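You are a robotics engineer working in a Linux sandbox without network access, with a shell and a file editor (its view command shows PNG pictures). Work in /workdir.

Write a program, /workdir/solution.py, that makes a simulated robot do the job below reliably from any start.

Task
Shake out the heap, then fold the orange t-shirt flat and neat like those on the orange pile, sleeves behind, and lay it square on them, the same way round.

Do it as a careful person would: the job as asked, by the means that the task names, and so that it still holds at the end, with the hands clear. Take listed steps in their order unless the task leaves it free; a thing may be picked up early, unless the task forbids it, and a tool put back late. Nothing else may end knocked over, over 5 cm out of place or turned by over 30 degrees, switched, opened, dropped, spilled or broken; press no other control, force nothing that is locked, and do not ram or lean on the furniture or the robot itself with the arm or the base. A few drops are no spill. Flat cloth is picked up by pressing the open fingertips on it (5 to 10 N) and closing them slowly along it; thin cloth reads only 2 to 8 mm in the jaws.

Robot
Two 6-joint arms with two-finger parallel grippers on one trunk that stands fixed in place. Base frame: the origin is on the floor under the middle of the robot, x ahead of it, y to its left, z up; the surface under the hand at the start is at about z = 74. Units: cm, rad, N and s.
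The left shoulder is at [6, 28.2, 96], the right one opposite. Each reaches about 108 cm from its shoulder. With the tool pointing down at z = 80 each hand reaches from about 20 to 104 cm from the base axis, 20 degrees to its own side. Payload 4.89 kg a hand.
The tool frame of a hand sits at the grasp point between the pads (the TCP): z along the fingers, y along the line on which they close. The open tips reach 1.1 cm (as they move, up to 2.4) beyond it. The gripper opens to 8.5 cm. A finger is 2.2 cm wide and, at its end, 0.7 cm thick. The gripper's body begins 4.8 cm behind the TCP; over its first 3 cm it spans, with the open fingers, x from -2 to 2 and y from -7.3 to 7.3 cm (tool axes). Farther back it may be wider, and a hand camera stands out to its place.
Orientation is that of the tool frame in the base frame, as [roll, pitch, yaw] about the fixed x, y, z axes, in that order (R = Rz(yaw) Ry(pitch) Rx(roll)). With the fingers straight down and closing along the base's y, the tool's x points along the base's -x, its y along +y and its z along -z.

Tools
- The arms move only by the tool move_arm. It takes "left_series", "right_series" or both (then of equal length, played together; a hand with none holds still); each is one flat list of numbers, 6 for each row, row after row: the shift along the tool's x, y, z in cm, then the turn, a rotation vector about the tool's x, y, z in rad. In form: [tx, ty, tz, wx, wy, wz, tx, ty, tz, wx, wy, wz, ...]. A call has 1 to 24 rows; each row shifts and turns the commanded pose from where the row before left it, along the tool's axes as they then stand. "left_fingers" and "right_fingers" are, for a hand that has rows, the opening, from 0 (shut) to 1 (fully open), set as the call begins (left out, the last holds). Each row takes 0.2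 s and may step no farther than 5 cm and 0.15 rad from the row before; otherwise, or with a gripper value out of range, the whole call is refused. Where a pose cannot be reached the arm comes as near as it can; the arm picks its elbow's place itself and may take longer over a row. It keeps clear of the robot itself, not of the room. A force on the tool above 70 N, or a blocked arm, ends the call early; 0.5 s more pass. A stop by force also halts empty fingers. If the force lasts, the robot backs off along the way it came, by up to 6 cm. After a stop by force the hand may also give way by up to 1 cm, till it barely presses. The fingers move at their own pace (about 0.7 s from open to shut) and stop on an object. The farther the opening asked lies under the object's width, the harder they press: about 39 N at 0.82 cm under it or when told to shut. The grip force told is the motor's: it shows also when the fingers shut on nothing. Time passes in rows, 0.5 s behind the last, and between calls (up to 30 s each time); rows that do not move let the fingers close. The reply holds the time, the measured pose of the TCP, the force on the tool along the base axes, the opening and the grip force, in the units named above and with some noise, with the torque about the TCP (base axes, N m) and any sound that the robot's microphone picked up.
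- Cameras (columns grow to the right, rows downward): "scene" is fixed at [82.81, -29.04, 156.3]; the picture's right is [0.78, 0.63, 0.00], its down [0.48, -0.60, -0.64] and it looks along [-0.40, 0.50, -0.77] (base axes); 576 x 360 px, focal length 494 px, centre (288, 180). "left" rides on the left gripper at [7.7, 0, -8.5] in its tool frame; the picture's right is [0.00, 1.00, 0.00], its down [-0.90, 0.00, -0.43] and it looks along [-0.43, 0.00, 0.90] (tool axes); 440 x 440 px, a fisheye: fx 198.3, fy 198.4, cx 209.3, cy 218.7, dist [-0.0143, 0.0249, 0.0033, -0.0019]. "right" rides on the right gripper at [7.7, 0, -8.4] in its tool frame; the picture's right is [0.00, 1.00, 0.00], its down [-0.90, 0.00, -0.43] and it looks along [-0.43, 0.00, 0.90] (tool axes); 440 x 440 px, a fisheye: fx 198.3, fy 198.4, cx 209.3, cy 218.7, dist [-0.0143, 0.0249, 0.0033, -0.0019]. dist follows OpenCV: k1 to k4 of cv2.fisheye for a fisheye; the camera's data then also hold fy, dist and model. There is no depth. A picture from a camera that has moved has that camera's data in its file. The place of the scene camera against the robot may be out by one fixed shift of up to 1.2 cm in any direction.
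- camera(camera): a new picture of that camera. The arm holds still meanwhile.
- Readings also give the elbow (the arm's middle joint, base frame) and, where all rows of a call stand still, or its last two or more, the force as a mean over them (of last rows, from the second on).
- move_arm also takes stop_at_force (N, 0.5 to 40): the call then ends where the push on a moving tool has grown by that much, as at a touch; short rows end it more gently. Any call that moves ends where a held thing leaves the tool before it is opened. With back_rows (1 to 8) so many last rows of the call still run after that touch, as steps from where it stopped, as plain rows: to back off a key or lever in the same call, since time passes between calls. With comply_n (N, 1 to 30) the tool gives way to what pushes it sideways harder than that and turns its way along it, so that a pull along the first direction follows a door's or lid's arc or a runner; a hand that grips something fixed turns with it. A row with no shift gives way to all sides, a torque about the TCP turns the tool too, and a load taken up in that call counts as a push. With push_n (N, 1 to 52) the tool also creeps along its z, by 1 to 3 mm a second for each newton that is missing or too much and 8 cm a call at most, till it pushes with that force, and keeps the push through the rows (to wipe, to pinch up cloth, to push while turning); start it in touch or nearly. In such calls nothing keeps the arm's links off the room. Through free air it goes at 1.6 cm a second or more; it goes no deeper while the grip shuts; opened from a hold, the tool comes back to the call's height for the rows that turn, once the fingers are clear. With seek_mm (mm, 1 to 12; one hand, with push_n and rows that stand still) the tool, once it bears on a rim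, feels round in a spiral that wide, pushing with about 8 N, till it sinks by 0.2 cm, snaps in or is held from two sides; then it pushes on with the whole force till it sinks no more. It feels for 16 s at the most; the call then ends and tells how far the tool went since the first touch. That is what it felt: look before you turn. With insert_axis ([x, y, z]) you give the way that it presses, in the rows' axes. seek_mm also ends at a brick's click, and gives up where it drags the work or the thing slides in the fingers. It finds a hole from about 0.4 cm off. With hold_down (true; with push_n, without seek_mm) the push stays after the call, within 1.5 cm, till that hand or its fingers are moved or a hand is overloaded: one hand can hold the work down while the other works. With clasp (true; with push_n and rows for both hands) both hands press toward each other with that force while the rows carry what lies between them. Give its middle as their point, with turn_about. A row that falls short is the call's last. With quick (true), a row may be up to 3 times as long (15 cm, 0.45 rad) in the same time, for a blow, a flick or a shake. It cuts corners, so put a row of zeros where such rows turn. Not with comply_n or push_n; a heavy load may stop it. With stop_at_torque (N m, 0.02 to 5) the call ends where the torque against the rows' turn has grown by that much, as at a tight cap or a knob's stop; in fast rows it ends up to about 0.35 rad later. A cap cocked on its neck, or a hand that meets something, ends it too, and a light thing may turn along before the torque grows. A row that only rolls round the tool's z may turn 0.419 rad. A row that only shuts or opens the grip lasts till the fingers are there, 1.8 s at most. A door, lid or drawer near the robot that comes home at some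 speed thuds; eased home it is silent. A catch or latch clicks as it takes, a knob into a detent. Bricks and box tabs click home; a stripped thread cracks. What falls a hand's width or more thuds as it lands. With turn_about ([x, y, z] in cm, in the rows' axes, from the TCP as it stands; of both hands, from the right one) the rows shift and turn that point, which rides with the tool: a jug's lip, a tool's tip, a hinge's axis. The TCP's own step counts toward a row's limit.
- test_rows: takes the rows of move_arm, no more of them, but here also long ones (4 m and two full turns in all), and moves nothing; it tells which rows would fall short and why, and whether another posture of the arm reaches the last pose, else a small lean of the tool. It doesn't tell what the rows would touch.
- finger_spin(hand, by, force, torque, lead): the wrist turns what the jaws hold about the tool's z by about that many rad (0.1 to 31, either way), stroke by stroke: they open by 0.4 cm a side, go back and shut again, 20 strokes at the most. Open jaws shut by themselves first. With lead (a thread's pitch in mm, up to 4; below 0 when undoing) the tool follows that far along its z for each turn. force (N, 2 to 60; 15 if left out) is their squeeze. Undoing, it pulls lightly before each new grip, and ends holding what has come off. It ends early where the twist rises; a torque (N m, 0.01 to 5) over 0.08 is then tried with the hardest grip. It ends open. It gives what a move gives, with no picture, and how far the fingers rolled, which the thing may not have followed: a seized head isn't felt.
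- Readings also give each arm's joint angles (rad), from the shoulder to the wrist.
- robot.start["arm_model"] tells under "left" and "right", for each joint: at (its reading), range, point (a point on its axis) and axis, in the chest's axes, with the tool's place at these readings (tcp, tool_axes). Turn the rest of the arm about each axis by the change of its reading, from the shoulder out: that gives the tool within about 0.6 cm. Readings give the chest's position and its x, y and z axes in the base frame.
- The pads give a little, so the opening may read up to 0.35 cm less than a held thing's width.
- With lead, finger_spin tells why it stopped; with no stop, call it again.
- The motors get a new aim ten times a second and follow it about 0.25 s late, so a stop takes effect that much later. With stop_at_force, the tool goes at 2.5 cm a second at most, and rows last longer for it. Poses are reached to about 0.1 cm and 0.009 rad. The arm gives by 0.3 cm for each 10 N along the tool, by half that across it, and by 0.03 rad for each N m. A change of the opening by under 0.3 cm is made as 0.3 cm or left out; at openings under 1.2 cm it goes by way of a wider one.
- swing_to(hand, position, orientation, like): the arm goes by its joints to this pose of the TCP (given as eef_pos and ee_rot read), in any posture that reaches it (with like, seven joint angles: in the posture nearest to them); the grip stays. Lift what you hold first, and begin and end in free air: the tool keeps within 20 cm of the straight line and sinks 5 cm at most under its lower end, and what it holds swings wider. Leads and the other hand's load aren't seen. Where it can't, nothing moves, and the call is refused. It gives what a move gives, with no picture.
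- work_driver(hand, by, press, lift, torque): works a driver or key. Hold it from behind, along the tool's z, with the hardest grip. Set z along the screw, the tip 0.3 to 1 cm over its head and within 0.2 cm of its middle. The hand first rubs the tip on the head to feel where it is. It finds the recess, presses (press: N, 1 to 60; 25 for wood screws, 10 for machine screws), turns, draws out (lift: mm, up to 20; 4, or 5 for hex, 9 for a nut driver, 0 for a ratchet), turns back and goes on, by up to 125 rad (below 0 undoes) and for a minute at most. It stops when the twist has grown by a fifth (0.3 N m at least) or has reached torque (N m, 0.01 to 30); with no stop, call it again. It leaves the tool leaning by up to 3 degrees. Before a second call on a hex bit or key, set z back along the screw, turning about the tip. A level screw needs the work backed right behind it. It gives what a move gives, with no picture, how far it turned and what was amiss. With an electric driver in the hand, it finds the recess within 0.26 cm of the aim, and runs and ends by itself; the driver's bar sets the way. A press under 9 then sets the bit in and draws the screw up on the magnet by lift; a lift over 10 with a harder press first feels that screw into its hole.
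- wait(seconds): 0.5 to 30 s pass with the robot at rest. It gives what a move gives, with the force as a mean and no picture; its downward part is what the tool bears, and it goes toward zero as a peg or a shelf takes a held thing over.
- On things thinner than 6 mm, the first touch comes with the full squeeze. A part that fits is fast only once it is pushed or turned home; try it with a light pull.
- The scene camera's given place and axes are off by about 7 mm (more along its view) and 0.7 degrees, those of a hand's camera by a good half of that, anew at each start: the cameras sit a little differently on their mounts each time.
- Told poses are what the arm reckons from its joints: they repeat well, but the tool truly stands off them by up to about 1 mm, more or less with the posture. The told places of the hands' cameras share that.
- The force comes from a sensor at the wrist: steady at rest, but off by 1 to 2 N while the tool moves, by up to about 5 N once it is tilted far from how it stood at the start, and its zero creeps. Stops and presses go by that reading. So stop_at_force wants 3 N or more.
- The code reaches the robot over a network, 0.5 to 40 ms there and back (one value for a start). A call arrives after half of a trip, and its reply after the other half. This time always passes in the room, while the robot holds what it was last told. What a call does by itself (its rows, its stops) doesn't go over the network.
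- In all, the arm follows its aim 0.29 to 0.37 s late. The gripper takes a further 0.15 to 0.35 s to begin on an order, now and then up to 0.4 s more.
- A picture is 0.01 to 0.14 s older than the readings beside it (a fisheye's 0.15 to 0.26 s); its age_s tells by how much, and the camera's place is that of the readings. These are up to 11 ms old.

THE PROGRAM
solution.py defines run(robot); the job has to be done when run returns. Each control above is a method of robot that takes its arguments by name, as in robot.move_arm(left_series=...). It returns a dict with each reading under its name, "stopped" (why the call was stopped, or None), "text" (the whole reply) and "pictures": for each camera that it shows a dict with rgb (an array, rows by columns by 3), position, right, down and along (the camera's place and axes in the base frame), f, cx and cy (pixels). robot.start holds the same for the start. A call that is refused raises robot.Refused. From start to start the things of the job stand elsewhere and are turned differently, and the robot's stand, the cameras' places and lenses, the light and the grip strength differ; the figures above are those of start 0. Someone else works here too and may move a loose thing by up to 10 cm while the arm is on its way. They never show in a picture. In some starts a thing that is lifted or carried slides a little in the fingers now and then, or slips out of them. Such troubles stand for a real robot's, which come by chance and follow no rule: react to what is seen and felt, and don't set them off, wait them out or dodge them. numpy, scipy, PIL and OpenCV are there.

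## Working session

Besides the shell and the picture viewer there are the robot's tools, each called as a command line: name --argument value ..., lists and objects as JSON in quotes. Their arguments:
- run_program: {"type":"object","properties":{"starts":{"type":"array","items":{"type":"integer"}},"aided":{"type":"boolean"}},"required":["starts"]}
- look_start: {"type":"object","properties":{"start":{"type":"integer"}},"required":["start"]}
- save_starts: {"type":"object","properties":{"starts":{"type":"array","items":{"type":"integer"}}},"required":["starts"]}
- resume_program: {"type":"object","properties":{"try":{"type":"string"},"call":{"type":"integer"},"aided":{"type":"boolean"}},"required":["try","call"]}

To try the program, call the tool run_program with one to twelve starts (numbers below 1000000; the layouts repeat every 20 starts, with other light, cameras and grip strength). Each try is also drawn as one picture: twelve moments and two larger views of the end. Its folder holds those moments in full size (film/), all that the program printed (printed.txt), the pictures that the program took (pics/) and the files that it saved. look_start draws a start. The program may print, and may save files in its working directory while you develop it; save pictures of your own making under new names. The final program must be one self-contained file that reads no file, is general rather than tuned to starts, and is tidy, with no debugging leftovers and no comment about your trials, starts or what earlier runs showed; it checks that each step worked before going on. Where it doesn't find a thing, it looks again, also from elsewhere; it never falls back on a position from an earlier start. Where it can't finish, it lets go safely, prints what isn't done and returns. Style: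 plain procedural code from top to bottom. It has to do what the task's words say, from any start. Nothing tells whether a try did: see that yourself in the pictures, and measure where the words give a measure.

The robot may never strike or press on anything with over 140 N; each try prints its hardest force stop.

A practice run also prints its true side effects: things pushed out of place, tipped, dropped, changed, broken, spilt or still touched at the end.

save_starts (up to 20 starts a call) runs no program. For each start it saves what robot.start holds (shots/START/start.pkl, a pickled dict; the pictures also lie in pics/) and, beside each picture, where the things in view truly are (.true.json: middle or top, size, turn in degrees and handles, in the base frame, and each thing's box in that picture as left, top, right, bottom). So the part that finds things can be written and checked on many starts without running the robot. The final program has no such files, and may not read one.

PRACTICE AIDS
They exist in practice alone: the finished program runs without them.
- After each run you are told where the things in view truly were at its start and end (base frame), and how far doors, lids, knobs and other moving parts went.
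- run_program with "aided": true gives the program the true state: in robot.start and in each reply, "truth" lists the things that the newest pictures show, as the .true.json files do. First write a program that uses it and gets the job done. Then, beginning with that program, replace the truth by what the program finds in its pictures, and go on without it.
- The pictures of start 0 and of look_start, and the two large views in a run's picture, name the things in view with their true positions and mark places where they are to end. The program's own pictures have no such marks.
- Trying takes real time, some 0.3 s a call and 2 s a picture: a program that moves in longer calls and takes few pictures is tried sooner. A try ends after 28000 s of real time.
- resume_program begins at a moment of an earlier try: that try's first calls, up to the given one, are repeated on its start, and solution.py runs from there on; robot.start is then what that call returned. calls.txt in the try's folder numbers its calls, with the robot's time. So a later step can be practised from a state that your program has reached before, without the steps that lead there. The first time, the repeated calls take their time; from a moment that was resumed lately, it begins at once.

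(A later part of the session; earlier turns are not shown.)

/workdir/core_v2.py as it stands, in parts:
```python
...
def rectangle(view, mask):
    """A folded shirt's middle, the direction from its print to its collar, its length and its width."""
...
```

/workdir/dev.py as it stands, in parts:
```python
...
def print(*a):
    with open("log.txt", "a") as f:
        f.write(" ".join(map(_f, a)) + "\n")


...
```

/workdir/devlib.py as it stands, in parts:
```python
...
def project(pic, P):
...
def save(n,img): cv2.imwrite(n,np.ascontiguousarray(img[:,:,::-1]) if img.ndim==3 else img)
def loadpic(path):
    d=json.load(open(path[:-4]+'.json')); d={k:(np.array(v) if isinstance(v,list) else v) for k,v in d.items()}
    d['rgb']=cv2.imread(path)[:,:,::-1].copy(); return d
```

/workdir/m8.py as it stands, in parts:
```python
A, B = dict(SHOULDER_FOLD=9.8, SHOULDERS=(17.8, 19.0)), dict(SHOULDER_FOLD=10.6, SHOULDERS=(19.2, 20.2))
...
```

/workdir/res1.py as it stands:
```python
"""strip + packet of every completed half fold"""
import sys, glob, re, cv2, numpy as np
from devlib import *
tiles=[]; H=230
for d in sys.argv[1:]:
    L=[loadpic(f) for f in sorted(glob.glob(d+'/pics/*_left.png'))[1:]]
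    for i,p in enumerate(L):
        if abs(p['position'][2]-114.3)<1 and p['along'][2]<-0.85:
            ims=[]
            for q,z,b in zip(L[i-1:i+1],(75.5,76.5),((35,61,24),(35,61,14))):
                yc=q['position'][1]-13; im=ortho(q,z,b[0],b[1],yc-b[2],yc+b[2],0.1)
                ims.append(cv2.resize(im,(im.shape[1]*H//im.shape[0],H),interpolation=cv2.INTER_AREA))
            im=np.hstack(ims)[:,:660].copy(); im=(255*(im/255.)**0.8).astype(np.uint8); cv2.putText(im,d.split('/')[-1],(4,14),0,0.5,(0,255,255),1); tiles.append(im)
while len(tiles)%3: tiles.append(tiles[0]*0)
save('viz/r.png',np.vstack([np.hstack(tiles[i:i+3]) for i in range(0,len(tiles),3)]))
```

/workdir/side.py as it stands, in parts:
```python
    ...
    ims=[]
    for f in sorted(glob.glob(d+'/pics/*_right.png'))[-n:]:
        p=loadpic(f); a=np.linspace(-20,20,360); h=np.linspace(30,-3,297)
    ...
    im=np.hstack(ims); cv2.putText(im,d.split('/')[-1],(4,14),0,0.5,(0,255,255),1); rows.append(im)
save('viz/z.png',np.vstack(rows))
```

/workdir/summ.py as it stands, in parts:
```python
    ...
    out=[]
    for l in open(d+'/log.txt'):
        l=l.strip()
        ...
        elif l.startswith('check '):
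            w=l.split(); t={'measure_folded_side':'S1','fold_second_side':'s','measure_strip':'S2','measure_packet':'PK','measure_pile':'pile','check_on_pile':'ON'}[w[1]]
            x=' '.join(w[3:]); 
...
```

run_program --starts '[0,1,2,3,6,8,9,11,14,16,18,19]' --aided true

```text
start 0: the program ran to its end; ended at 201 s after 123 calls; force stops 0; side effects: none; picture: runs/026_start0/film.png
truly, at the start (base frame, cm): orange t-shirt middle [54.8, 1.5, 77.6], its own corners (two of the hem, then the upper outer ends) [[48.8, 1.3, 74.4], [54.5, 1.8, 74.3], [58.2, -7.8, 74.3], [50.5, 8.6, 74.3]], the middle of its top edge [63.2, 0.1, 74.4], 19% lying open; clamp board middle [58.5, -33.5, 76.9], turned -90.0 degrees; blue clamp bar middle [74.7, -33.5, 74.7], turned -90.0 degrees; black knob nut middle [63.0, -52.7, 74.8], turned 90.0 degrees; yellow napkin middle [57.4, 45.8, 76.1], its own corners [[53.3, 51.2, 74.0], [49.5, 39.9, 75.0], [55.0, 38.0, 74.1], [69.3, 56.1, 74.1]], 26% lying open; round blue block middle [55.0, -53.5, 74.8], turned 90.0 degrees; black knob nut middle [69.5, -52.7, 74.8], turned 90.0 degrees; shallow wooden tray middle [89.2, -34.4, 76.2], turned -94.0 degrees; folded orange t-shirt middle [85.9, 42.6, 77.1], turned -90.0 degrees
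truly, at the end (base frame, cm): orange t-shirt middle [85.0, 42.7, 79.8], its own corners (two of the hem, then the upper outer ends) [[93.7, 42.4, 79.1], [91.6, 40.5, 78.3], [82.8, 41.5, 79.9], [88.9, 38.6, 81.1]], the middle of its top edge [97.1, 43.3, 78.3], 26% lying open; yellow napkin middle [57.4, 45.8, 76.1], its own corners [[53.3, 51.2, 74.0], [49.5, 39.9, 75.0], [55.0, 38.0, 74.1], [69.3, 56.1, 74.1]], 26% lying open; folded orange t-shirt middle [85.9, 42.6, 77.1], turned -90.0 degrees; folded orange t-shirt middle [86.9, 42.9, 75.0], turned -93.0 degrees; blue clamp bar middle [74.7, -33.5, 74.7], turned -90.0 degrees

start 1: the program ran to its end; ended at 206 s after 123 calls; force stops 0; side effects: none; picture: runs/026_start1/film.png
truly, at the start (base frame, cm): orange t-shirt middle [59.8, -8.5, 77.6], its own corners (two of the hem, then the upper outer ends) [[53.8, -8.7, 74.4], [59.5, -8.1, 74.3], [63.3, -17.8, 74.3], [55.5, -1.4, 74.3]], the middle of its top edge [68.2, -9.9, 74.4], 19% lying open; clamp board middle [63.5, -43.5, 76.9], turned -90.0 degrees; blue clamp bar middle [79.7, -43.5, 74.7], turned -90.0 degrees; round blue block middle [60.0, -63.5, 74.8], turned 90.0 degrees; black knob nut middle [68.0, -62.7, 74.8], turned 90.0 degrees; yellow napkin middle [62.4, 35.8, 76.1], its own corners [[58.3, 41.2, 74.0], [54.5, 29.9, 75.0], [60.0, 28.0, 74.1], [74.3, 46.1, 74.1]], 26% lying open; black knob nut middle [74.5, -62.7, 74.8], turned 90.0 degrees
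truly, at the end (base frame, cm): orange t-shirt middle [87.7, 32.8, 79.8], its own corners (two of the hem, then the upper outer ends) [[97.3, 35.6, 79.5], [96.1, 31.4, 79.6], [88.0, 35.9, 79.6], [91.8, 27.7, 79.8]], the middle of its top edge [98.7, 32.9, 78.9], 25% lying open; yellow napkin middle [62.4, 35.9, 76.0], its own corners [[58.3, 41.2, 74.0], [54.5, 29.9, 75.0], [60.0, 28.0, 74.1], [74.3, 46.1, 74.1]], 26% lying open; folded orange t-shirt middle [89.7, 33.8, 77.1], turned -78.0 degrees; folded orange t-shirt middle [90.8, 35.0, 75.0], turned -81.0 degrees

start 2: the program ran to its end; ended at 206 s after 124 calls; force stops 0; side effects: none; picture: runs/026_start2/film.png
truly, at the start (base frame, cm): orange t-shirt middle [54.8, 1.5, 77.6], its own corners (two of the hem, then the upper outer ends) [[48.8, 1.3, 74.4], [54.5, 1.8, 74.3], [58.2, -7.8, 74.3], [50.5, 8.6, 74.3]], the middle of its top edge [63.2, 0.1, 74.4], 19% lying open; yellow napkin middle [57.4, 45.8, 76.1], its own corners [[53.3, 51.2, 74.0], [49.5, 39.9, 75.0], [55.0, 38.0, 74.1], [69.3, 56.1, 74.1]], 26% lying open; clamp board middle [58.5, -33.5, 76.9], turned -90.0 degrees; blue clamp bar middle [74.7, -33.5, 74.7], turned -90.0 degrees
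truly, at the end (base frame, cm): orange t-shirt middle [83.4, 40.8, 79.7], its own corners (two of the hem, then the upper outer ends) [[91.5, 40.9, 79.7], [92.0, 38.8, 80.6], [83.4, 42.0, 79.6], [87.2, 35.7, 79.5]], the middle of its top edge [94.2, 40.0, 79.0], 26% lying open; yellow napkin middle [57.4, 45.8, 76.1], its own corners [[53.3, 51.2, 74.0], [49.5, 39.8, 75.0], [55.0, 38.0, 74.1], [69.3, 56.1, 74.1]], 26% lying open; folded orange t-shirt middle [84.7, 41.9, 77.1], turned -88.0 degrees; folded orange t-shirt middle [85.9, 42.4, 75.0], turned -90.0 degrees; blue clamp bar middle [74.7, -33.5, 74.7], turned -90.0 degrees

start 3: the program ran to its end; ended at 226 s after 139 calls; force stops 0; side effects: none; picture: runs/026_start3/film.png
truly, at the start (base frame, cm): orange t-shirt middle [59.1, 5.5, 77.6], its own corners (two of the hem, then the upper outer ends) [[65.2, 5.7, 74.4], [59.5, 5.2, 74.3], [55.8, 14.8, 74.3], [63.5, -1.6, 74.3]], the middle of its top edge [50.8, 6.9, 74.2], 19% lying open; yellow napkin middle [62.4, 50.8, 76.1], its own corners [[58.3, 56.2, 74.0], [54.5, 44.9, 75.0], [60.0, 43.0, 74.1], [74.3, 61.1, 74.1]], 26% lying open; clamp board middle [63.5, -28.5, 76.9], turned -90.0 degrees; blue clamp bar middle [79.7, -28.5, 74.7], turned -90.0 degrees
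truly, at the end (base frame, cm): orange t-shirt middle [88.8, 49.1, 79.8], its own corners (two of the hem, then the upper outer ends) [[98.0, 50.9, 79.6], [97.2, 48.2, 80.0], [88.2, 50.8, 79.8], [93.1, 44.8, 80.5]], the middle of its top edge [99.3, 49.5, 78.3], 26% lying open; yellow napkin middle [62.4, 50.8, 76.1], its own corners [[58.3, 56.2, 74.0], [54.5, 44.8, 75.0], [60.0, 43.0, 74.1], [74.3, 61.1, 74.1]], 26% lying open; folded orange t-shirt middle [90.5, 49.3, 77.1], turned -81.0 degrees; folded orange t-shirt middle [91.6, 50.4, 75.0], turned -83.0 degrees; cream bead middle [67.0, 87.0, 74.9], turned 90.0 degrees; cream bead middle [62.0, 87.0, 74.9], turned 90.0 degrees

start 6: the program ran to its end; ended at 199 s after 122 calls; force stops 0; side effects: none; picture: runs/026_start6/film.png
truly, at the start (base frame, cm): orange t-shirt middle [54.8, -3.5, 77.6], its own corners (two of the hem, then the upper outer ends) [[48.8, -3.7, 74.4], [54.5, -3.2, 74.3], [58.2, -12.8, 74.3], [50.5, 3.6, 74.3]], the middle of its top edge [63.2, -4.9, 74.4], 19% lying open; blue clamp bar middle [74.7, -38.5, 74.7], turned -90.0 degrees; clamp board middle [58.5, -38.5, 76.9], turned -90.0 degrees; black knob nut middle [69.5, -57.7, 74.8], turned 90.0 degrees; black knob nut middle [63.0, -57.7, 74.8], turned 90.0 degrees; shallow wooden tray middle [90.5, -37.2, 76.2], turned -88.0 degrees; round blue block middle [55.0, -58.5, 74.8], turned 90.0 degrees; yellow napkin middle [57.4, 40.8, 76.1], its own corners [[53.3, 46.2, 74.0], [49.5, 34.9, 75.0], [55.0, 33.0, 74.1], [69.3, 51.1, 74.1]], 26% lying open; folded orange t-shirt middle [85.2, 38.3, 77.1], turned -90.0 degrees
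truly, at the end (base frame, cm): orange t-shirt middle [83.4, 38.2, 79.8], its own corners (two of the hem, then the upper outer ends) [[92.4, 39.1, 78.6], [92.1, 35.4, 80.4], [82.8, 40.6, 80.0], [86.6, 33.2, 79.6]], the middle of its top edge [94.0, 36.1, 78.9], 25% lying open; yellow napkin middle [57.4, 40.8, 76.1], its own corners [[53.3, 46.2, 74.0], [49.5, 34.9, 75.0], [55.0, 33.0, 74.1], [69.3, 51.1, 74.1]], 26% lying open; folded orange t-shirt middle [85.2, 38.3, 77.1], turned -90.0 degrees; folded orange t-shirt middle [86.2, 38.6, 75.0], turned -93.0 degrees

start 8: the program ran to its end; ended at 290 s after 178 calls; force stops 0; side effects: none; picture: runs/026_start8/film.png
truly, at the start (base frame, cm): orange t-shirt middle [54.8, 6.5, 77.6], its own corners (two of the hem, then the upper outer ends) [[48.8, 6.3, 74.4], [54.5, 6.8, 74.3], [58.2, -2.8, 74.3], [50.5, 13.6, 74.3]], the middle of its top edge [63.2, 5.1, 74.4], 19% lying open; clamp board middle [58.5, -28.5, 76.9], turned -90.0 degrees; yellow napkin middle [57.4, 50.8, 76.1], its own corners [[53.3, 56.2, 74.0], [49.5, 44.9, 75.0], [55.0, 43.0, 74.1], [69.3, 61.1, 74.1]], 26% lying open; folded orange t-shirt middle [84.0, 48.8, 77.1], turned -83.0 degrees; folded orange t-shirt middle [85.2, 49.7, 75.0], turned -86.0 degrees; blue clamp bar middle [74.7, -28.5, 74.7], turned -90.0 degrees; round blue block middle [55.0, -48.5, 74.8], turned 90.0 degrees; black knob nut middle [63.0, -47.7, 74.8], turned 90.0 degrees
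truly, at the end (base frame, cm): orange t-shirt middle [81.5, 47.7, 79.7], its own corners (two of the hem, then the upper outer ends) [[89.9, 49.4, 78.3], [90.2, 44.6, 80.6], [82.7, 51.0, 79.0], [85.2, 41.4, 80.7]], the middle of its top edge [92.4, 47.7, 78.3], 25% lying open; yellow napkin middle [57.4, 50.8, 76.1], its own corners [[53.3, 56.2, 74.0], [49.5, 44.9, 75.0], [55.0, 43.0, 74.1], [69.3, 61.1, 74.1]], 26% lying open; folded orange t-shirt middle [84.0, 48.8, 77.1], turned -83.0 degrees; folded orange t-shirt middle [85.2, 49.7, 75.0], turned -86.0 degrees

start 9: the program ran to its end; ended at 399 s after 225 calls; force stops 0; side effects: none; picture: runs/026_start9/film.png
truly, at the start (base frame, cm): orange t-shirt middle [64.8, 1.5, 77.6], its own corners (two of the hem, then the upper outer ends) [[58.8, 1.3, 74.4], [64.5, 1.8, 74.3], [68.2, -7.8, 74.3], [60.5, 8.6, 74.3]], the middle of its top edge [73.2, 0.1, 74.4], 19% lying open; yellow napkin middle [67.4, 45.8, 76.1], its own corners [[63.3, 51.2, 74.0], [59.5, 39.9, 75.0], [65.0, 38.0, 74.1], [79.3, 56.1, 74.1]], 26% lying open; folded orange t-shirt middle [93.3, 43.9, 77.1], turned -80.0 degrees; folded orange t-shirt middle [94.4, 45.1, 75.0], turned -83.0 degrees; clamp board middle [68.5, -33.5, 76.9], turned -90.0 degrees
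truly, at the end (base frame, cm): orange t-shirt middle [56.5, 8.2, 74.6], its own corners (two of the hem, then the upper outer ends) [[37.5, 23.7, 74.2], [37.9, -8.2, 74.2], [65.3, -9.0, 74.6], [66.3, 24.4, 74.3]], the middle of its top edge [76.2, 8.4, 74.4], 89% lying open

start 11: the program ran to its end; ended at 233 s after 138 calls; force stops 0; side effects: none; picture: runs/026_start11/film.png
truly, at the start (base frame, cm): orange t-shirt middle [59.1, -4.5, 77.6], its own corners (two of the hem, then the upper outer ends) [[65.3, -4.2, 74.4], [59.5, -4.8, 74.3], [55.8, 4.8, 74.3], [63.5, -11.5, 74.3]], the middle of its top edge [50.8, -3.1, 74.2], 19% lying open; clamp board middle [63.5, -38.5, 76.9], turned -90.0 degrees; yellow napkin middle [62.4, 40.8, 76.1], its own corners [[58.3, 46.2, 74.0], [54.5, 34.9, 75.0], [60.0, 33.0, 74.1], [74.3, 51.1, 74.1]], 26% lying open; blue clamp bar middle [79.7, -38.5, 74.7], turned -90.0 degrees; black knob nut middle [68.0, -57.7, 74.8], turned 90.0 degrees; round blue block middle [60.0, -58.5, 74.8], turned 90.0 degrees; folded orange t-shirt middle [88.5, 40.4, 77.1], turned -89.0 degrees; black knob nut middle [74.5, -57.7, 74.8], turned 90.0 degrees
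truly, at the end (base frame, cm): orange t-shirt middle [86.0, 40.0, 79.8], its own corners (two of the hem, then the upper outer ends) [[95.3, 41.4, 78.7], [94.8, 38.3, 79.8], [85.5, 40.0, 80.4], [88.5, 35.4, 79.8]], the middle of its top edge [96.7, 37.3, 79.6], 24% lying open; yellow napkin middle [62.3, 40.8, 76.1], its own corners [[58.3, 46.2, 74.0], [54.5, 34.9, 75.0], [60.0, 33.0, 74.1], [74.3, 51.1, 74.1]], 26% lying open; folded orange t-shirt middle [88.5, 40.4, 77.1], turned -89.0 degrees; folded orange t-shirt middle [89.5, 40.8, 75.0], turned -92.0 degrees; cream bead middle [67.0, 77.0, 74.9], turned 90.0 degrees; cream bead middle [62.0, 77.0, 74.9], turned 90.0 degrees; cream bead middle [57.0, 77.0, 74.9], turned 90.0 degrees

start 14: the program ran to its end; ended at 196 s after 122 calls; force stops 0; side effects: none; picture: runs/026_start14/film.png
truly, at the start (base frame, cm): orange t-shirt middle [59.8, -8.5, 77.6], its own corners (two of the hem, then the upper outer ends) [[53.8, -8.7, 74.4], [59.5, -8.2, 74.3], [63.2, -17.8, 74.3], [55.5, -1.4, 74.3]], the middle of its top edge [68.2, -9.9, 74.4], 19% lying open; clamp board middle [63.5, -43.5, 76.9], turned -90.0 degrees; blue clamp bar middle [79.7, -43.5, 74.7], turned -90.0 degrees; black knob nut middle [68.0, -62.7, 74.8], turned 90.0 degrees; black knob nut middle [74.5, -62.7, 74.8], turned 90.0 degrees; round blue block middle [60.0, -63.5, 74.8], turned 90.0 degrees; yellow napkin middle [62.4, 35.8, 76.1], its own corners [[58.3, 41.2, 74.0], [54.5, 29.9, 75.0], [60.0, 28.0, 74.1], [74.3, 46.1, 74.1]], 26% lying open; shallow wooden tray middle [95.3, -42.7, 76.2], turned -91.0 degrees; folded orange t-shirt middle [89.6, 36.8, 77.1], turned -102.0 degrees
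truly, at the end (base frame, cm): orange t-shirt middle [88.9, 37.8, 80.0], its own corners (two of the hem, then the upper outer ends) [[97.7, 36.6, 78.6], [91.9, 32.6, 78.3], [88.9, 39.0, 80.3], [91.4, 32.0, 81.6]], the middle of its top edge [99.2, 34.1, 79.1], 24% lying open; yellow napkin middle [62.4, 35.8, 76.1], its own corners [[58.3, 41.2, 74.0], [54.5, 29.9, 75.0], [60.0, 28.0, 74.1], [74.3, 46.1, 74.1]], 26% lying open; folded orange t-shirt middle [89.1, 36.9, 77.1], turned -102.0 degrees; folded orange t-shirt middle [90.1, 36.8, 75.0], turned -105.0 degrees; cream bead middle [67.0, 72.0, 74.9], turned 90.0 degrees; cream bead middle [62.0, 72.0, 74.9], turned 90.0 degrees; cream bead middle [57.0, 72.0, 74.9], turned 90.0 degrees; corner post middle [45.0, 72.6, 80.8], turned -90.0 degrees; cream bead middle [52.0, 72.0, 74.9], turned 90.0 degrees

start 16: the program ran to its end; ended at 205 s after 122 calls; force stops 0; side effects: none; picture: runs/026_start16/film.png
truly, at the start (base frame, cm): orange t-shirt middle [59.8, 6.5, 77.6], its own corners (two of the hem, then the upper outer ends) [[53.8, 6.3, 74.4], [59.5, 6.8, 74.3], [63.2, -2.8, 74.3], [55.5, 13.6, 74.3]], the middle of its top edge [68.2, 5.1, 74.4], 19% lying open; yellow napkin middle [62.4, 50.8, 76.1], its own corners [[58.3, 56.2, 74.0], [54.5, 44.9, 75.0], [60.0, 43.0, 74.1], [74.3, 61.1, 74.1]], 26% lying open; clamp board middle [63.5, -28.5, 76.9], turned -90.0 degrees; blue clamp bar middle [79.7, -28.5, 74.7], turned -90.0 degrees
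truly, at the end (base frame, cm): orange t-shirt middle [87.8, 47.1, 79.7], its own corners (two of the hem, then the upper outer ends) [[97.1, 47.6, 79.6], [96.2, 44.4, 80.2], [87.2, 50.1, 79.0], [91.6, 41.8, 79.9]], the middle of its top edge [99.0, 46.5, 78.8], 24% lying open; yellow napkin middle [62.4, 50.8, 76.1], its own corners [[58.3, 56.2, 74.0], [54.5, 44.9, 75.0], [60.0, 43.0, 74.1], [74.3, 61.1, 74.1]], 26% lying open; folded orange t-shirt middle [89.7, 47.7, 77.1], turned -85.0 degrees; folded orange t-shirt middle [90.9, 48.4, 75.0], turned -88.0 degrees; blue clamp bar middle [79.7, -28.5, 74.7], turned -90.0 degrees

start 18: the program ran to its end; ended at 227 s after 138 calls; force stops 0; side effects: none; picture: runs/026_start18/film.png
truly, at the start (base frame, cm): orange t-shirt middle [54.1, 5.5, 77.6], its own corners (two of the hem, then the upper outer ends) [[60.2, 5.7, 74.4], [54.5, 5.2, 74.3], [50.8, 14.8, 74.3], [58.5, -1.6, 74.3]], the middle of its top edge [45.8, 6.9, 74.2], 19% lying open; clamp board middle [58.5, -28.5, 76.9], turned -90.0 degrees; yellow napkin middle [57.4, 50.8, 76.1], its own corners [[53.3, 56.2, 74.0], [49.5, 44.9, 75.0], [55.0, 43.0, 74.1], [69.3, 61.1, 74.1]], 26% lying open; blue clamp bar middle [74.7, -28.5, 74.7], turned -90.0 degrees; folded orange t-shirt middle [82.7, 49.6, 77.1], turned -86.0 degrees; round blue block middle [55.0, -48.5, 74.8], turned 90.0 degrees
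truly, at the end (base frame, cm): orange t-shirt middle [80.8, 49.3, 79.6], its own corners (two of the hem, then the upper outer ends) [[90.9, 51.9, 79.3], [89.5, 47.6, 80.3], [82.2, 50.2, 79.9], [85.0, 45.8, 80.7]], the middle of its top edge [91.9, 48.9, 78.3], 27% lying open; yellow napkin middle [57.4, 50.8, 76.1], its own corners [[53.3, 56.2, 74.0], [49.5, 44.9, 75.0], [55.0, 42.9, 74.1], [69.3, 61.1, 74.1]], 26% lying open; folded orange t-shirt middle [82.7, 49.6, 77.1], turned -86.0 degrees; folded orange t-shirt middle [83.9, 50.3, 75.0], turned -89.0 degrees; cream bead middle [62.0, 87.0, 74.9], turned 90.0 degrees

start 19: the program ran to its end; ended at 201 s after 118 calls; force stops 0; side effects: none; picture: runs/026_start19/film.png
truly, at the start (base frame, cm): orange t-shirt middle [54.8, 1.5, 77.6], its own corners (two of the hem, then the upper outer ends) [[48.8, 1.3, 74.4], [54.5, 1.8, 74.3], [58.2, -7.8, 74.3], [50.5, 8.6, 74.3]], the middle of its top edge [63.2, 0.1, 74.4], 19% lying open; yellow napkin middle [57.4, 45.8, 76.1], its own corners [[53.3, 51.2, 74.0], [49.5, 39.9, 75.0], [55.0, 38.0, 74.1], [69.3, 56.1, 74.1]], 26% lying open; clamp board middle [58.5, -33.5, 76.9], turned -90.0 degrees; blue clamp bar middle [74.7, -33.5, 74.7], turned -90.0 degrees; folded orange t-shirt middle [84.4, 46.7, 77.1], turned -84.0 degrees
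truly, at the end (base frame, cm): orange t-shirt middle [85.3, 48.1, 79.9], its own corners (two of the hem, then the upper outer ends) [[91.4, 47.7, 79.1], [85.7, 45.1, 78.3], [86.0, 49.8, 80.3], [92.8, 46.7, 80.4]], the middle of its top edge [95.0, 50.1, 78.7], 25% lying open; yellow napkin middle [57.4, 45.9, 76.0], its own corners [[53.3, 51.2, 74.0], [49.5, 39.9, 75.0], [55.0, 38.0, 74.1], [69.3, 56.1, 74.1]], 26% lying open; folded orange t-shirt middle [84.1, 46.7, 77.1], turned -84.0 degrees; folded orange t-shirt middle [85.3, 47.5, 75.0], turned -87.0 degrees; cream bead middle [62.0, 82.0, 74.9], turned 90.0 degrees; cream bead middle [57.0, 82.0, 74.9], turned 90.0 degrees; cream bead middle [52.0, 82.0, 74.9], turned 90.0 degrees
```

```bash
cd /workdir; cat > fin.py <<'EOF'
"""final state per run: truth numbers and top/side views before and after the pat"""
import sys,glob,re,cv2,numpy as np
from devlib import *
rows=[]
for d in sys.argv[1:]:
    log=open(d+'/log.txt').read()
    T=[eval(l[6:]) for l in log.split('\n') if l.startswith('TRUTH')]
    S=[t for t in T if t['name']=='orange t-shirt']; P=[t for t in T if t['name'].startswith('folded') and t['centre'][2]>76]
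    if not S or not P: continue
    P=P[0]; a=np.radians(P['yaw']+90); A=np.array([[np.cos(a),np.sin(a)],[-np.sin(a),np.cos(a)]]); c=np.array(P['centre'][:2])
    tops=[float(x)-74 for n in ('measure_strip','measure_packet') for x in re.findall(n+r' t=.*\n.*top ([\d.]+)',log)[-1:]]
    pm=np.array(re.findall(r'PILE \[(\S+) (\S+)\]',log)[-1],float)
    out='%-8s strip %.1f pk %.1f meas %s'%(d.split('_')[-1],*tops,np.round(A@(pm-c),1))
    for s in S[-2:]:
        k=(np.array(s['corners'])[:,:2]-c)@A.T; n=A@(np.array(s['neck'][:2])-c)
        out+=' | top %.1f u %.1f %.1f v %.1f %.1f neck %.1f %.1f'%(s['top_z']-78.2,k[:,0].min()+11.45,k[:,0].max()-11.45,k[:,1].min()+9.45,k[:,1].max()-9.45,*n)
    print(out)
    L=[loadpic(f) for f in sorted(glob.glob(d+'/pics/*_left.png'))]; L=[p for p in L if p['along'][0]<-0.2][-2:]
    R=[loadpic(f) for f in sorted(glob.glob(d+'/pics/*_right.png'))]; R=[p for p in R if p['along'][1]>0.8][-2:]
    ims=[]
    for p in L:
        g=np.linspace(15,-15,270); U,V=np.meshgrid(g,g[15:-15],indexing='ij'); xy=c+U[...,None]*A[0]+V[...,None]*A[1]
        uv=project(p,np.dstack([xy,np.full(U.shape,80.)])).astype(np.float32); im=cv2.remap(p['rgb'],uv[...,0],uv[...,1],cv2.INTER_CUBIC)
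        cv2.rectangle(im,(int(120-9.45*9),int(135-11.45*9)),(int(120+9.45*9),int(135+11.45*9)),(0,255,255),1); ims.append(im)
    sv=[]
    for p in R:
        u=np.linspace(-15,15,270); z=np.linspace(88,73,135); U,Z=np.meshgrid(u,z); xy=c+U[...,None]*A[0]-5*A[1]
        uv=project(p,np.dstack([xy,Z])).astype(np.float32); sv.append(cv2.remap(p['rgb'],uv[...,0],uv[...,1],cv2.INTER_CUBIC))
    while len(ims)<2: ims.append(np.zeros((270,240,3),np.uint8))
    while len(sv)<2: sv.append(np.zeros((135,270,3),np.uint8))
    im=np.hstack(ims+[np.vstack(sv)]); im=(255*(im/255.)**0.75).astype(np.uint8); cv2.putText(im,d.split('_')[-1],(4,14),0,0.5,(0,255,255),1); rows.append(im)
if len(rows)%2: rows.append(rows[0]*0)
save('viz/z.png',np.vstack([np.hstack(rows[i:i+2]) for i in range(0,len(rows),2)]))
EOF
R="runs/026_start0 runs/026_start1 runs/026_start2 runs/026_start3 runs/026_start6 runs/026_start8 runs/026_start9 runs/026_start11 runs/026_start14 runs/026_start16 runs/026_start18 runs/026_start19"; python3 summ.py $R | sed -E 's/NOTE \((pat|fetch)[^)]*\) \(stopped in row [0-9]+ \(left hand\): the force[^)]*\)//g'; python3 fin.py $R; python3 res1.py $R
```

```text
026_start0 BRUSH:(3.0,3.3) SHOULDER_FOLD:9.8,SHOULDERS: c H+ H+ 0.10 n(0.63,-0.14|0.11) 0.17 n(0.80,9.83|0.27) S1  s 22.13 [29.61 29.83] S2 [43.78 19.23] 0.19 PK 21.15 9.71 ON 7.40 [2.50 1.50] [-10.87 -9.37] [12.13 10.13]  The shirt lies folded on the pile.
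026_start1 BRUSH:(2.4,2.5) SHOULDER_FOLD:9.8,SHOULDERS: c H+ H+ 0.13 n(0.15,-0.22|0.20) 0.14 n(0.89,8.93|0.22) S1  s 23.36 [31.72 31.70] S2 [43.40 18.93] 0.14 PK 21.28 9.02 ON 7.60 [1.24 0.27] [-11.24 -10.36] [12.42 9.30]   The shirt lies folded on the pile.
026_start2 BRUSH:(3.0,3.3) SHOULDER_FOLD:10.6,SHOULDERS c H+ H+ 0.13 n(0.13,0.45|0.24) 0.14 n(1.12,8.80|0.22) S1  s 23.89 [30.83 32.15] S2 [43.50 18.75] 0.11 PK 21.27 9.21 ON 6.40 [0.49 0.44] [-11.77 -10.97] [10.92 9.31]  The shirt lies folded on the pile.
026_start3 BRUSH:(2.4,2.5) SHOULDER_FOLD:10.6,SHOULDERS c H- c H+ 0.11 n(-0.56,-0.72|0.08) 0.18 n(0.68,9.81|0.19) S1  s 23.05 [30.63 33.63] S2 [19.90 43.38] 0.12 PK 21.24 9.66 ON 8.40 [1.90 0.98] [-10.94 -10.41] [12.95 10.14]  The shirt lies folded on the pile.
026_start6 BRUSH:(3.0,3.3) SHOULDER_FOLD:9.8,SHOULDERS: c H+ H+ 0.12 n(-0.70,-0.01|0.12) 0.13 n(0.82,8.84|0.15) S1  s 23.54 [30.40 31.18] S2 [43.50 18.25] 0.10 PK 21.35 9.01 ON 7.60 [0.75 1.25] [-11.00 -9.75] [12.50 10.50]  The shirt lies folded on the pile.
026_start8 BRUSH:(2.4,2.5) SHOULDER_FOLD:9.8,SHOULDERS: c (move_pair, stretch) (stopped in row 1 (right hand): the held thing left the tool; the commanded pose is now the measured one)] << (row 1 (right hand): the held thing left the tool>>
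     draw_in c c c H+ H+ 0.20 n(-1.02,-0.45|0.21) 0.07 n(0.67,9.04|0.30) S1  s 23.97 [32.29 31.89] S2 [43.25 17.75] 0.11 PK 21.18 8.81 ON 7.60 [0.14 1.37] [-12.10 -9.99] [11.79 9.59]  The shirt lies folded on the pile.
026_start9 BRUSH:(3.0,3.3) SHOULDER_FOLD:10.6,SHOULDERS c H+ H+ 0.15 n(-1.05,-0.69|0.12) 0.08 n(0.32,9.09|0.20) S1  s 22.71 [29.17 30.66] S2!! [21.25 42.50] <<the sides are not folded to the pile's width.>>
     c  draw_in fetch c H- c!  draw_in fetch c H- c H+ 0.18 n(-2.48,1.50|0.14) c H+ 0.14 n(-1.91,1.50|0.16) c <<the shirt would not lie flat in time.>>
     Not done: the shirt is not shaken out, folded or laid on the pile.
026_start11 BRUSH:(2.4,2.5) SHOULDER_FOLD:10.6,SHOULDERS c H- c H+ 0.08 n(-0.63,-0.67|0.17) 0.07 n(1.19,9.94|0.22) S1  s 24.55 [31.58 33.15] S2 [44.03 19.71] 0.18 PK 21.65 9.52 ON 9.00 [0.75 -0.75] [-11.62 -10.00] [12.12 9.25]  The shirt lies folded on the pile.
026_start14 BRUSH:(3.0,3.3) SHOULDER_FOLD:9.8,SHOULDERS: c H+ H+ 0.14 n(-0.51,-0.20|0.17) 0.12 n(0.14,8.33|0.15) S1  s 21.61 [29.32 29.83] S2 [42.28 18.67] 0.18 PK 21.57 9.50 ON!! 7.60 [3.50 2.49] <<the shirt does not lie square on the pile>>
       The shirt lies folded on the pile.
026_start16 BRUSH:(2.4,2.5) SHOULDER_FOLD:9.8,SHOULDERS: c H+ H+ 0.08 n(1.10,-0.52|0.18) 0.13 n(1.29,8.68|0.25) S1  s 24.47 [31.32 31.16] S2 [44.17 18.67] 0.15 PK 21.35 9.28 ON 7.60 [0.69 0.57] [-11.12 -10.10] [13.12 9.77]  The shirt lies folded on the pile.
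026_start18 BRUSH:(3.0,3.3) SHOULDER_FOLD:10.6,SHOULDERS c H- c H+ 0.16 n(0.27,-1.09|0.12) 0.07 n(1.12,10.14|0.18) S1  s 23.39 [31.97 33.40] S2 [43.75 20.25] 0.21 PK 21.16 9.99 ON 7.60 [0.63 0.23] [-11.26 -10.15] [11.83 9.42]  The shirt lies folded on the pile.
026_start19 BRUSH:(2.4,2.5) SHOULDER_FOLD:10.6,SHOULDERS c H+ H+ 0.12 n(0.70,-1.61|0.19) 0.16 n(0.81,10.50|0.19) S1  s 24.26 [30.35 34.40] S2 [43.50 20.25] 0.18 PK 22.17 9.76 ON!! 7.40 [5.09 1.66] <<the shirt does not lie square on the pile>>
      The shirt lies folded on the pile.
start0   strip 5.0 pk 4.7 meas [-0.5 -0.2] | top 5.0 u 2.0 -0.1 v 1.4 -0.2 neck 11.3 0.8 | top 4.2 u 1.5 -0.2 v 1.7 -0.2 neck 11.2 0.7
start1   strip 3.7 pk 5.4 meas [-1.5 -0.2] | top 4.6 u -0.4 -1.3 v 1.5 -0.6 neck 8.7 -2.7 | top 4.3 u -0.9 -0.7 v 1.7 -0.7 neck 8.6 -2.8
start2   strip 3.3 pk 5.2 meas [ 0.9 -0.6] | top 4.4 u 1.2 -1.1 v 0.2 -0.4 neck 9.6 -2.4 | top 4.1 u 0.9 -1.1 v 0.2 -0.4 neck 9.4 -2.2
start3   strip 3.5 pk 4.9 meas [-0.7  0.3] | top 4.5 u 0.3 -0.7 v 0.8 -0.1 neck 8.9 -1.3 | top 4.2 u -0.0 -0.8 v 0.8 -0.0 neck 8.7 -1.2
start6   strip 3.7 pk 5.0 meas [-0.5  0.2] | top 4.8 u 1.3 -0.7 v 1.4 0.2 neck 9.3 -2.3 | top 4.2 u 0.8 -0.7 v 1.4 -0.0 neck 8.8 -2.2
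start8   strip 3.3 pk 6.1 meas [-0.8 -0.3] | top 4.6 u -0.6 -1.2 v 1.0 -0.3 neck 9.3 -1.7 | top 3.8 u -1.2 -1.4 v 0.9 -0.4 neck 8.2 -2.1
start11  strip 3.8 pk 4.4 meas [-1.4  0.1] | top 4.8 u 0.7 -1.9 v 0.2 -0.9 neck 8.1 -3.2 | top 4.3 u 0.5 -2.1 v 0.1 -1.0 neck 8.1 -3.2
start14  strip 4.1 pk 5.7 meas [0.4 0.6] | top 5.6 u 2.1 1.1 v 3.2 0.3 neck 10.5 -0.8 | top 4.9 u 1.4 1.1 v 3.2 1.2 neck 10.5 -0.6
start16  strip 3.8 pk 5.1 meas [-0.6 -0.1] | top 4.4 u 0.8 -1.5 v 0.6 -0.5 neck 9.2 -1.8 | top 4.1 u 0.3 -1.6 v 0.7 -0.5 neck 9.2 -2.0
start18  strip 3.8 pk 5.1 meas [-0.7 -0.1] | top 4.3 u 0.6 -0.5 v 0.4 -0.8 neck 9.1 -1.3 | top 3.9 u 0.4 -0.5 v 0.3 -0.8 neck 9.1 -1.3
start19  strip 3.9 pk 6.2 meas [-0.1  0.6] | top 5.2 u 2.6 1.3 v 2.1 0.8 neck 11.2 2.2 | top 5.1 u 2.5 1.1 v 2.1 0.8 neck 11.2 2.2
```

View /workdir/viz/z.png

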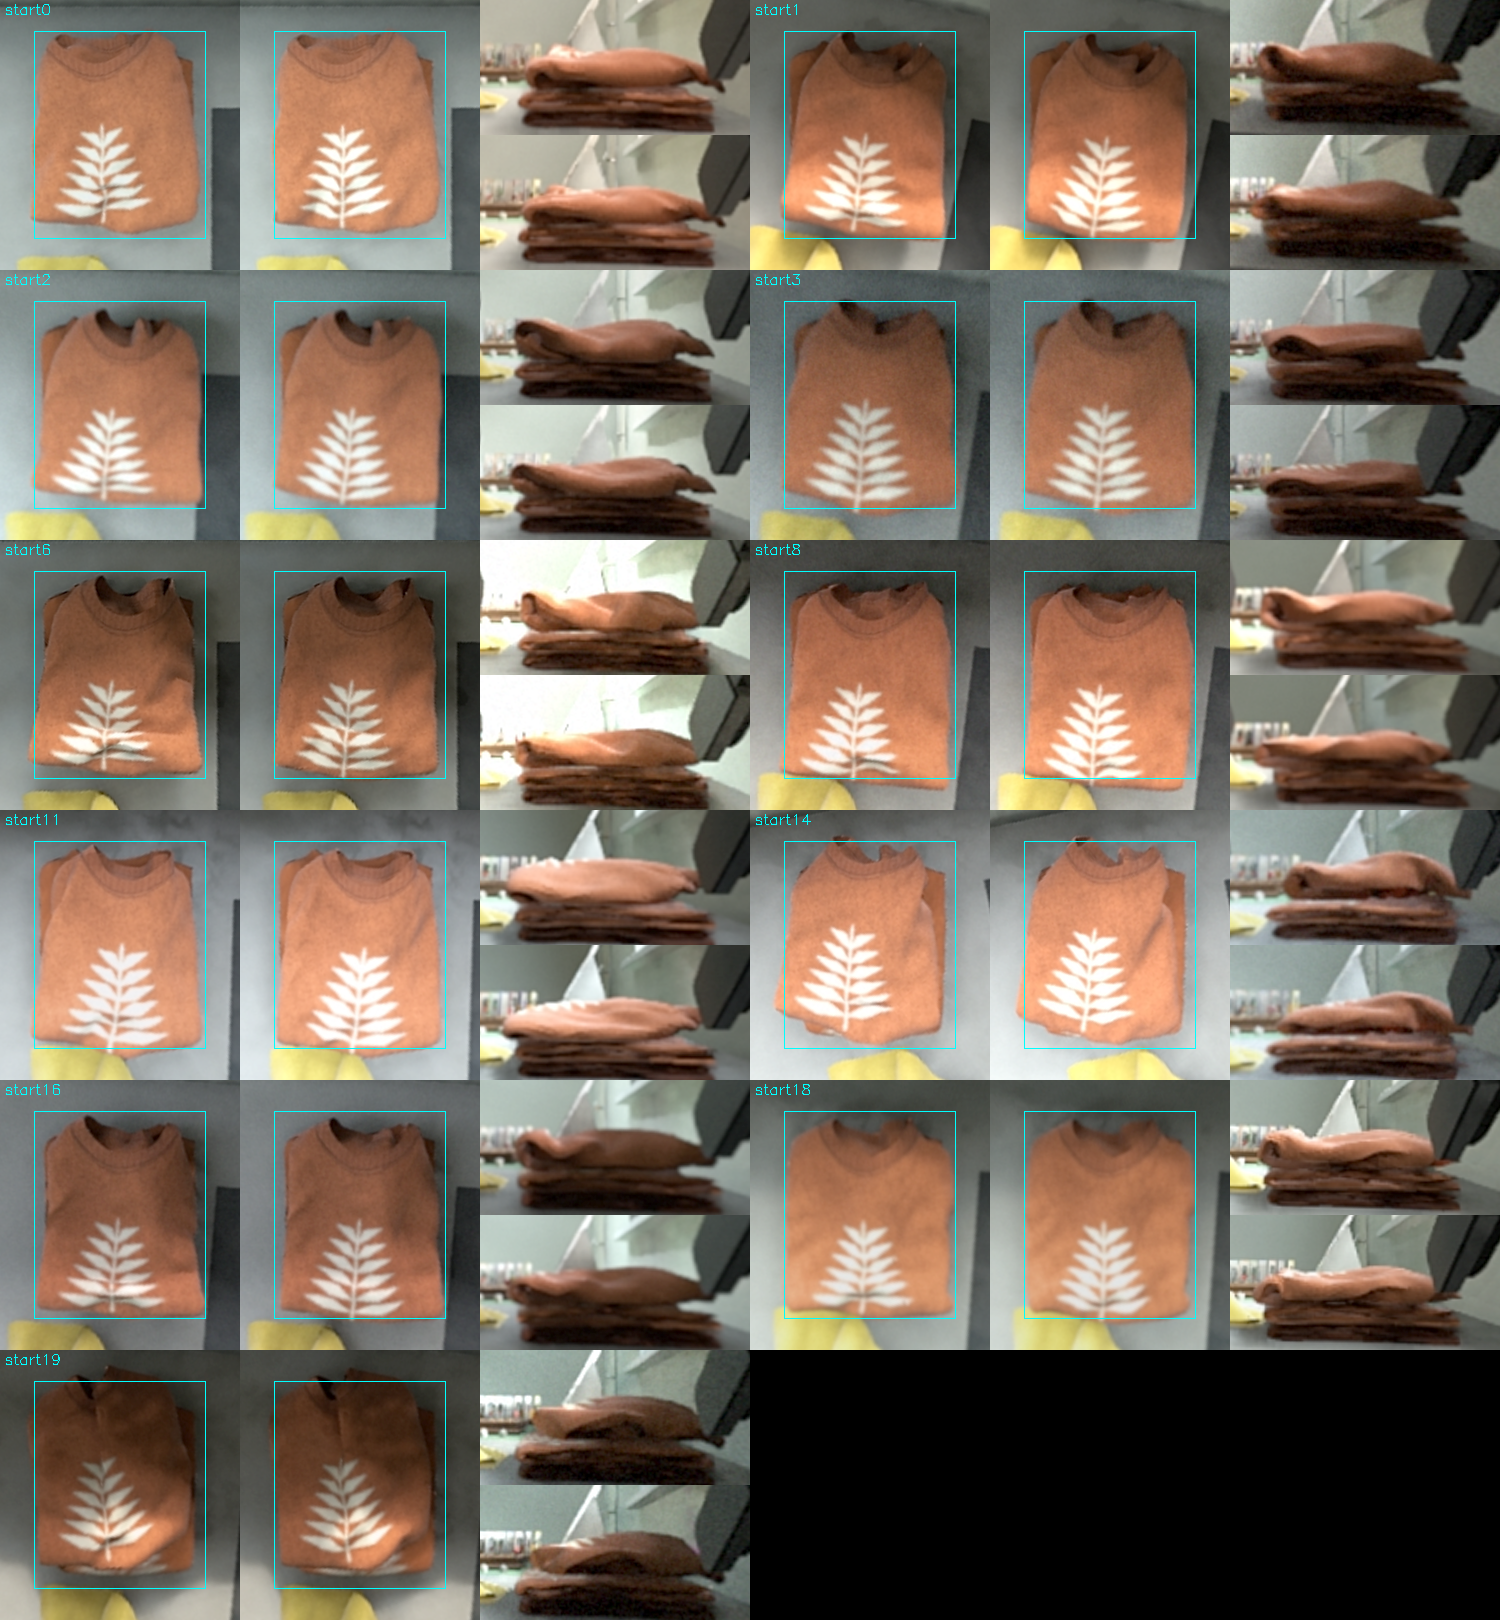

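View /workdir/viz/r.png

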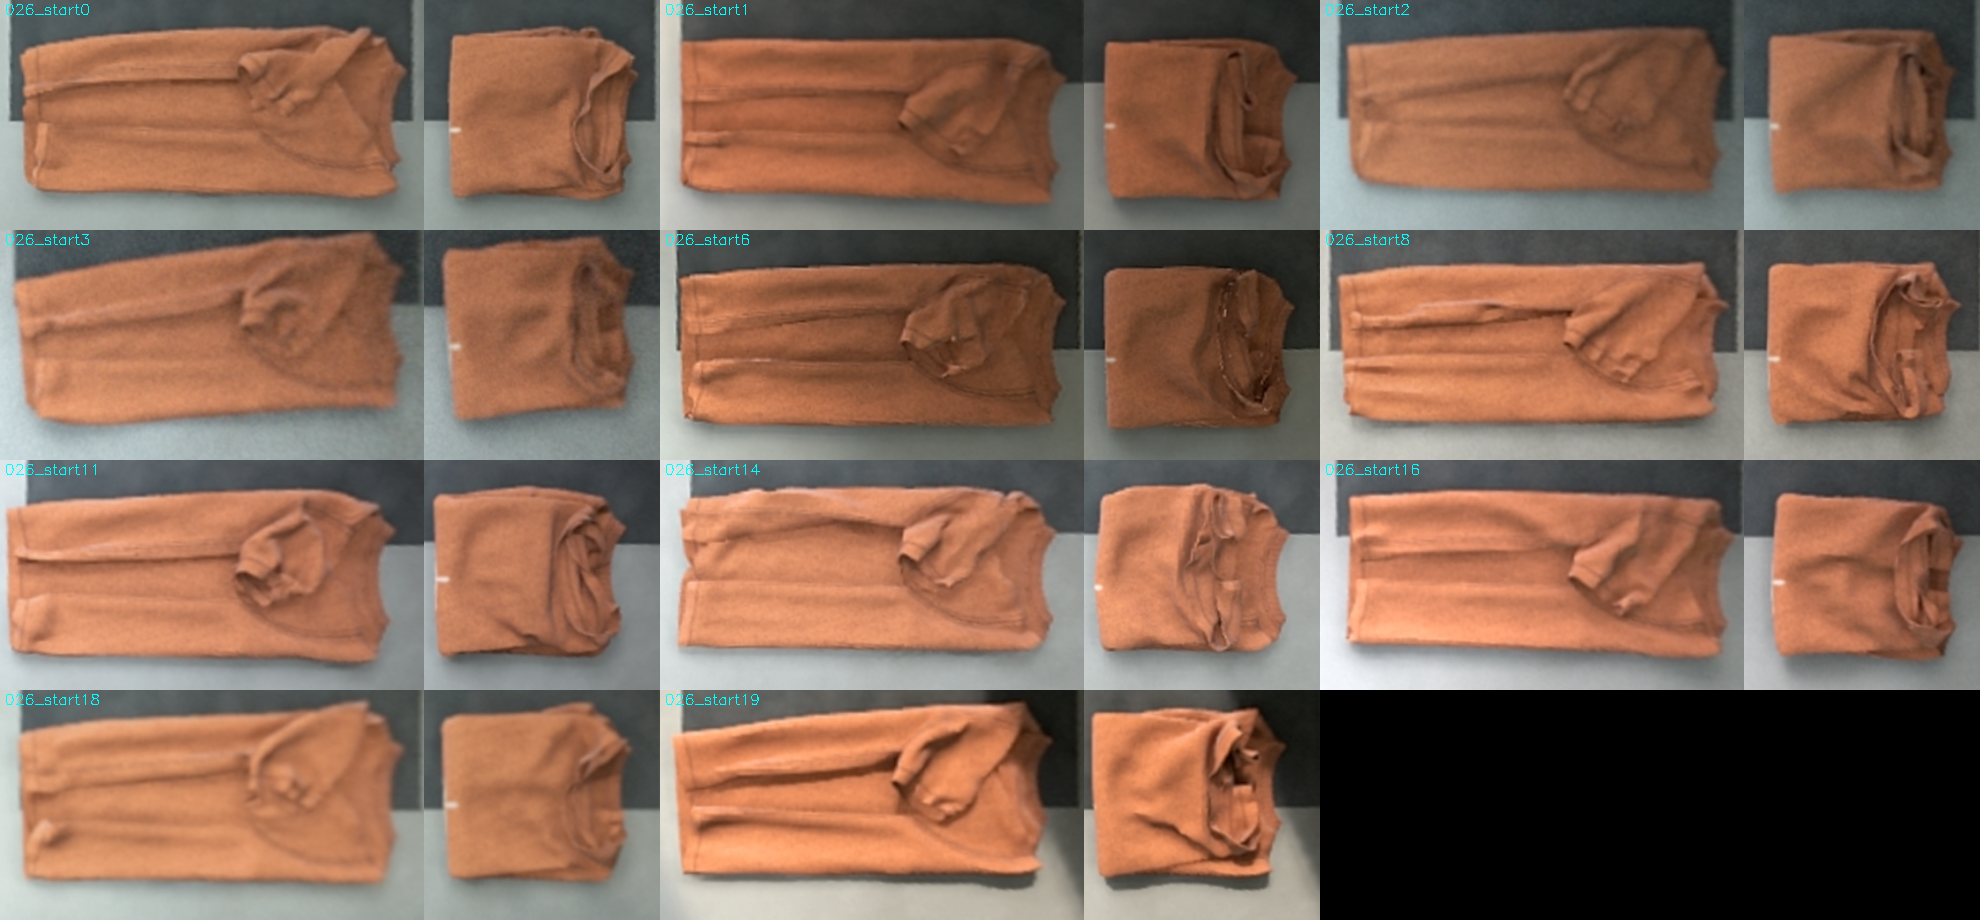

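```bash
cd /workdir && for s in 0 1 2 3 6 8 11 14 16 18 19; do echo -n "$s: "; grep -h -A1 "^  take_packet" runs/026_start$s/log.txt | sed -E 's/.* l \[([^]]*)\] F\[[^]]*\] gap ([0-9.]+).*/[\1] gap \2/; s/open.*top/top/' | tr '\n' ' ' | tr -s ' '; grep -h "^PILE" runs/026_start$s/log.txt | awk '{print "h", $NF}'; done; grep -h "^  pat" runs/026_start{14,19,0}/log.txt | cut -c1-90; cat runs/026_start19/calls.txt | sed -n 80,100p | cut -c1-150
```

```text
0: [48.61, -6.02, 103.96] gap 0.48 [[50.0, -7.6, 86.6], [53.1, -9.3, 86.1], [49.8, -7.2, 98.4], [52.3, -4.6, 91.8]] neck [49.3, -3.9, 82.8] top 105.00 h 3.40
1: [48.39, -13.76, 104.03] gap 0.80 [[47.6, -16.9, 85.8], [52.0, -15.0, 86.5], [46.1, -14.8, 95.3], [54.0, -14.0, 92.8]] neck [49.8, -10.7, 84.1] top 105.30 h 3.60
2: [48.7, -5.36, 104.28] gap 0.65 [[49.4, -5.7, 87.4], [51.8, -7.0, 87.0], [48.2, -5.7, 96.9], [53.4, -6.0, 92.7]] neck [49.6, -1.6, 85.0] top 105.90 h 2.60
3: [50.55, 0.26, 104.17] gap 0.55 [[50.7, -2.1, 86.1], [53.2, -1.9, 86.9], [49.0, -1.2, 96.7], [55.3, 1.5, 92.5]] neck [52.1, 0.4, 84.2] top 106.10 h 3.80
6: [48.09, -9.75, 103.96] gap 0.65 [[47.0, -13.0, 86.7], [51.3, -11.8, 86.8], [46.0, -10.0, 97.1], [53.5, -10.2, 93.6]] neck [49.4, -7.6, 84.7] top 105.50 h 3.40
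8: [48.76, -0.97, 104.09] gap 0.65 [[46.7, -4.5, 85.6], [52.6, -2.5, 87.6], [45.9, -2.1, 95.2], [54.9, -0.3, 93.7]] neck [49.5, -1.5, 84.3] top 105.40 h 4.00
11: [48.37, -6.95, 104.11] gap 0.60 [[46.7, -9.7, 85.9], [50.0, -7.2, 87.1], [48.8, -7.7, 96.9], [53.2, -7.1, 93.2]] neck [50.1, -3.7, 85.6] top 105.10 h 4.00
14: [48.55, -11.95, 103.97] gap 0.49 [[48.2, -14.4, 85.7], [54.1, -15.3, 86.4], [47.9, -12.8, 95.9], [52.4, -11.6, 91.2]] neck [48.3, -8.2, 83.0] top 105.40 h 3.20
16: [47.37, -0.07, 104.16] gap 0.72 [[47.3, -1.5, 86.2], [50.9, -1.1, 87.2], [44.4, -1.0, 96.8], [52.7, -0.9, 93.0]] neck [48.5, 2.6, 84.7] top 105.60 h 3.60
18: [49.46, 0.73, 104.03] gap 0.68 [[49.0, -1.1, 85.5], [53.3, -0.8, 86.5], [49.4, 0.4, 94.8], [53.3, 1.2, 92.4]] neck [50.3, 4.5, 84.6] top 105.30 h 3.60
19: [49.31, -1.91, 104.16] gap 0.45 [[49.2, -5.0, 86.6], [54.1, -7.6, 83.5], [47.5, -3.4, 93.1], [50.3, -1.0, 86.8]] neck [47.4, -0.4, 82.2] top 104.80 h 2.80
  pat t=177.6 call 108 l [81.01, 39.61, 80.28] F[0.3, 0.3, 2.9] gap 8.53 r [76.02, -4.56, 
  pat t=183.1 call 111 l [89.37, 37.48, 80.61] F[0.9, 0.6, 2.9] gap 8.53 r [76.0, -4.59, 1
  pat t=182.3 call 104 l [75.35, 46.4, 80.1] F[1.6, -0.6, 2.1] gap 8.51 r [72.01, 5.18, 10
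  pat t=187.8 call 107 l [83.82, 47.36, 80.45] F[1.3, -0.7, 5.5] gap 8.51 r [71.98, 5.23, 
  pat t=182.0 call 109 l [76.74, 42.58, 80.26] F[-0.1, -0.7, 2.9] gap 8.51 r [73.48, 0.4, 
  pat t=187.8 call 112 l [85.28, 42.55, 80.57] F[-0.1, -0.4, 2.3] gap 8.51 r [73.47, 0.41,
80 137.7 s move_arm
81 139.3 s move_arm
82 141.7 s move_arm
83 144.5 s move_arm
84 150.1 s move_arm
85 152.1 s move_arm
86 155.5 s move_arm
87 156.9 s move_arm
88 158.9 s move_arm
89 161.4 s move_arm
90 162.2 s move_arm
91 162.2 s camera
92 163.2 s move_arm
93 164.1 s move_arm
94 164.1 s camera
95 166.6 s move_arm
96 167.4 s move_arm
97 167.4 s camera
98 170.5 s move_arm
99 173.3 s move_arm
100 174.1 s move_arm
```

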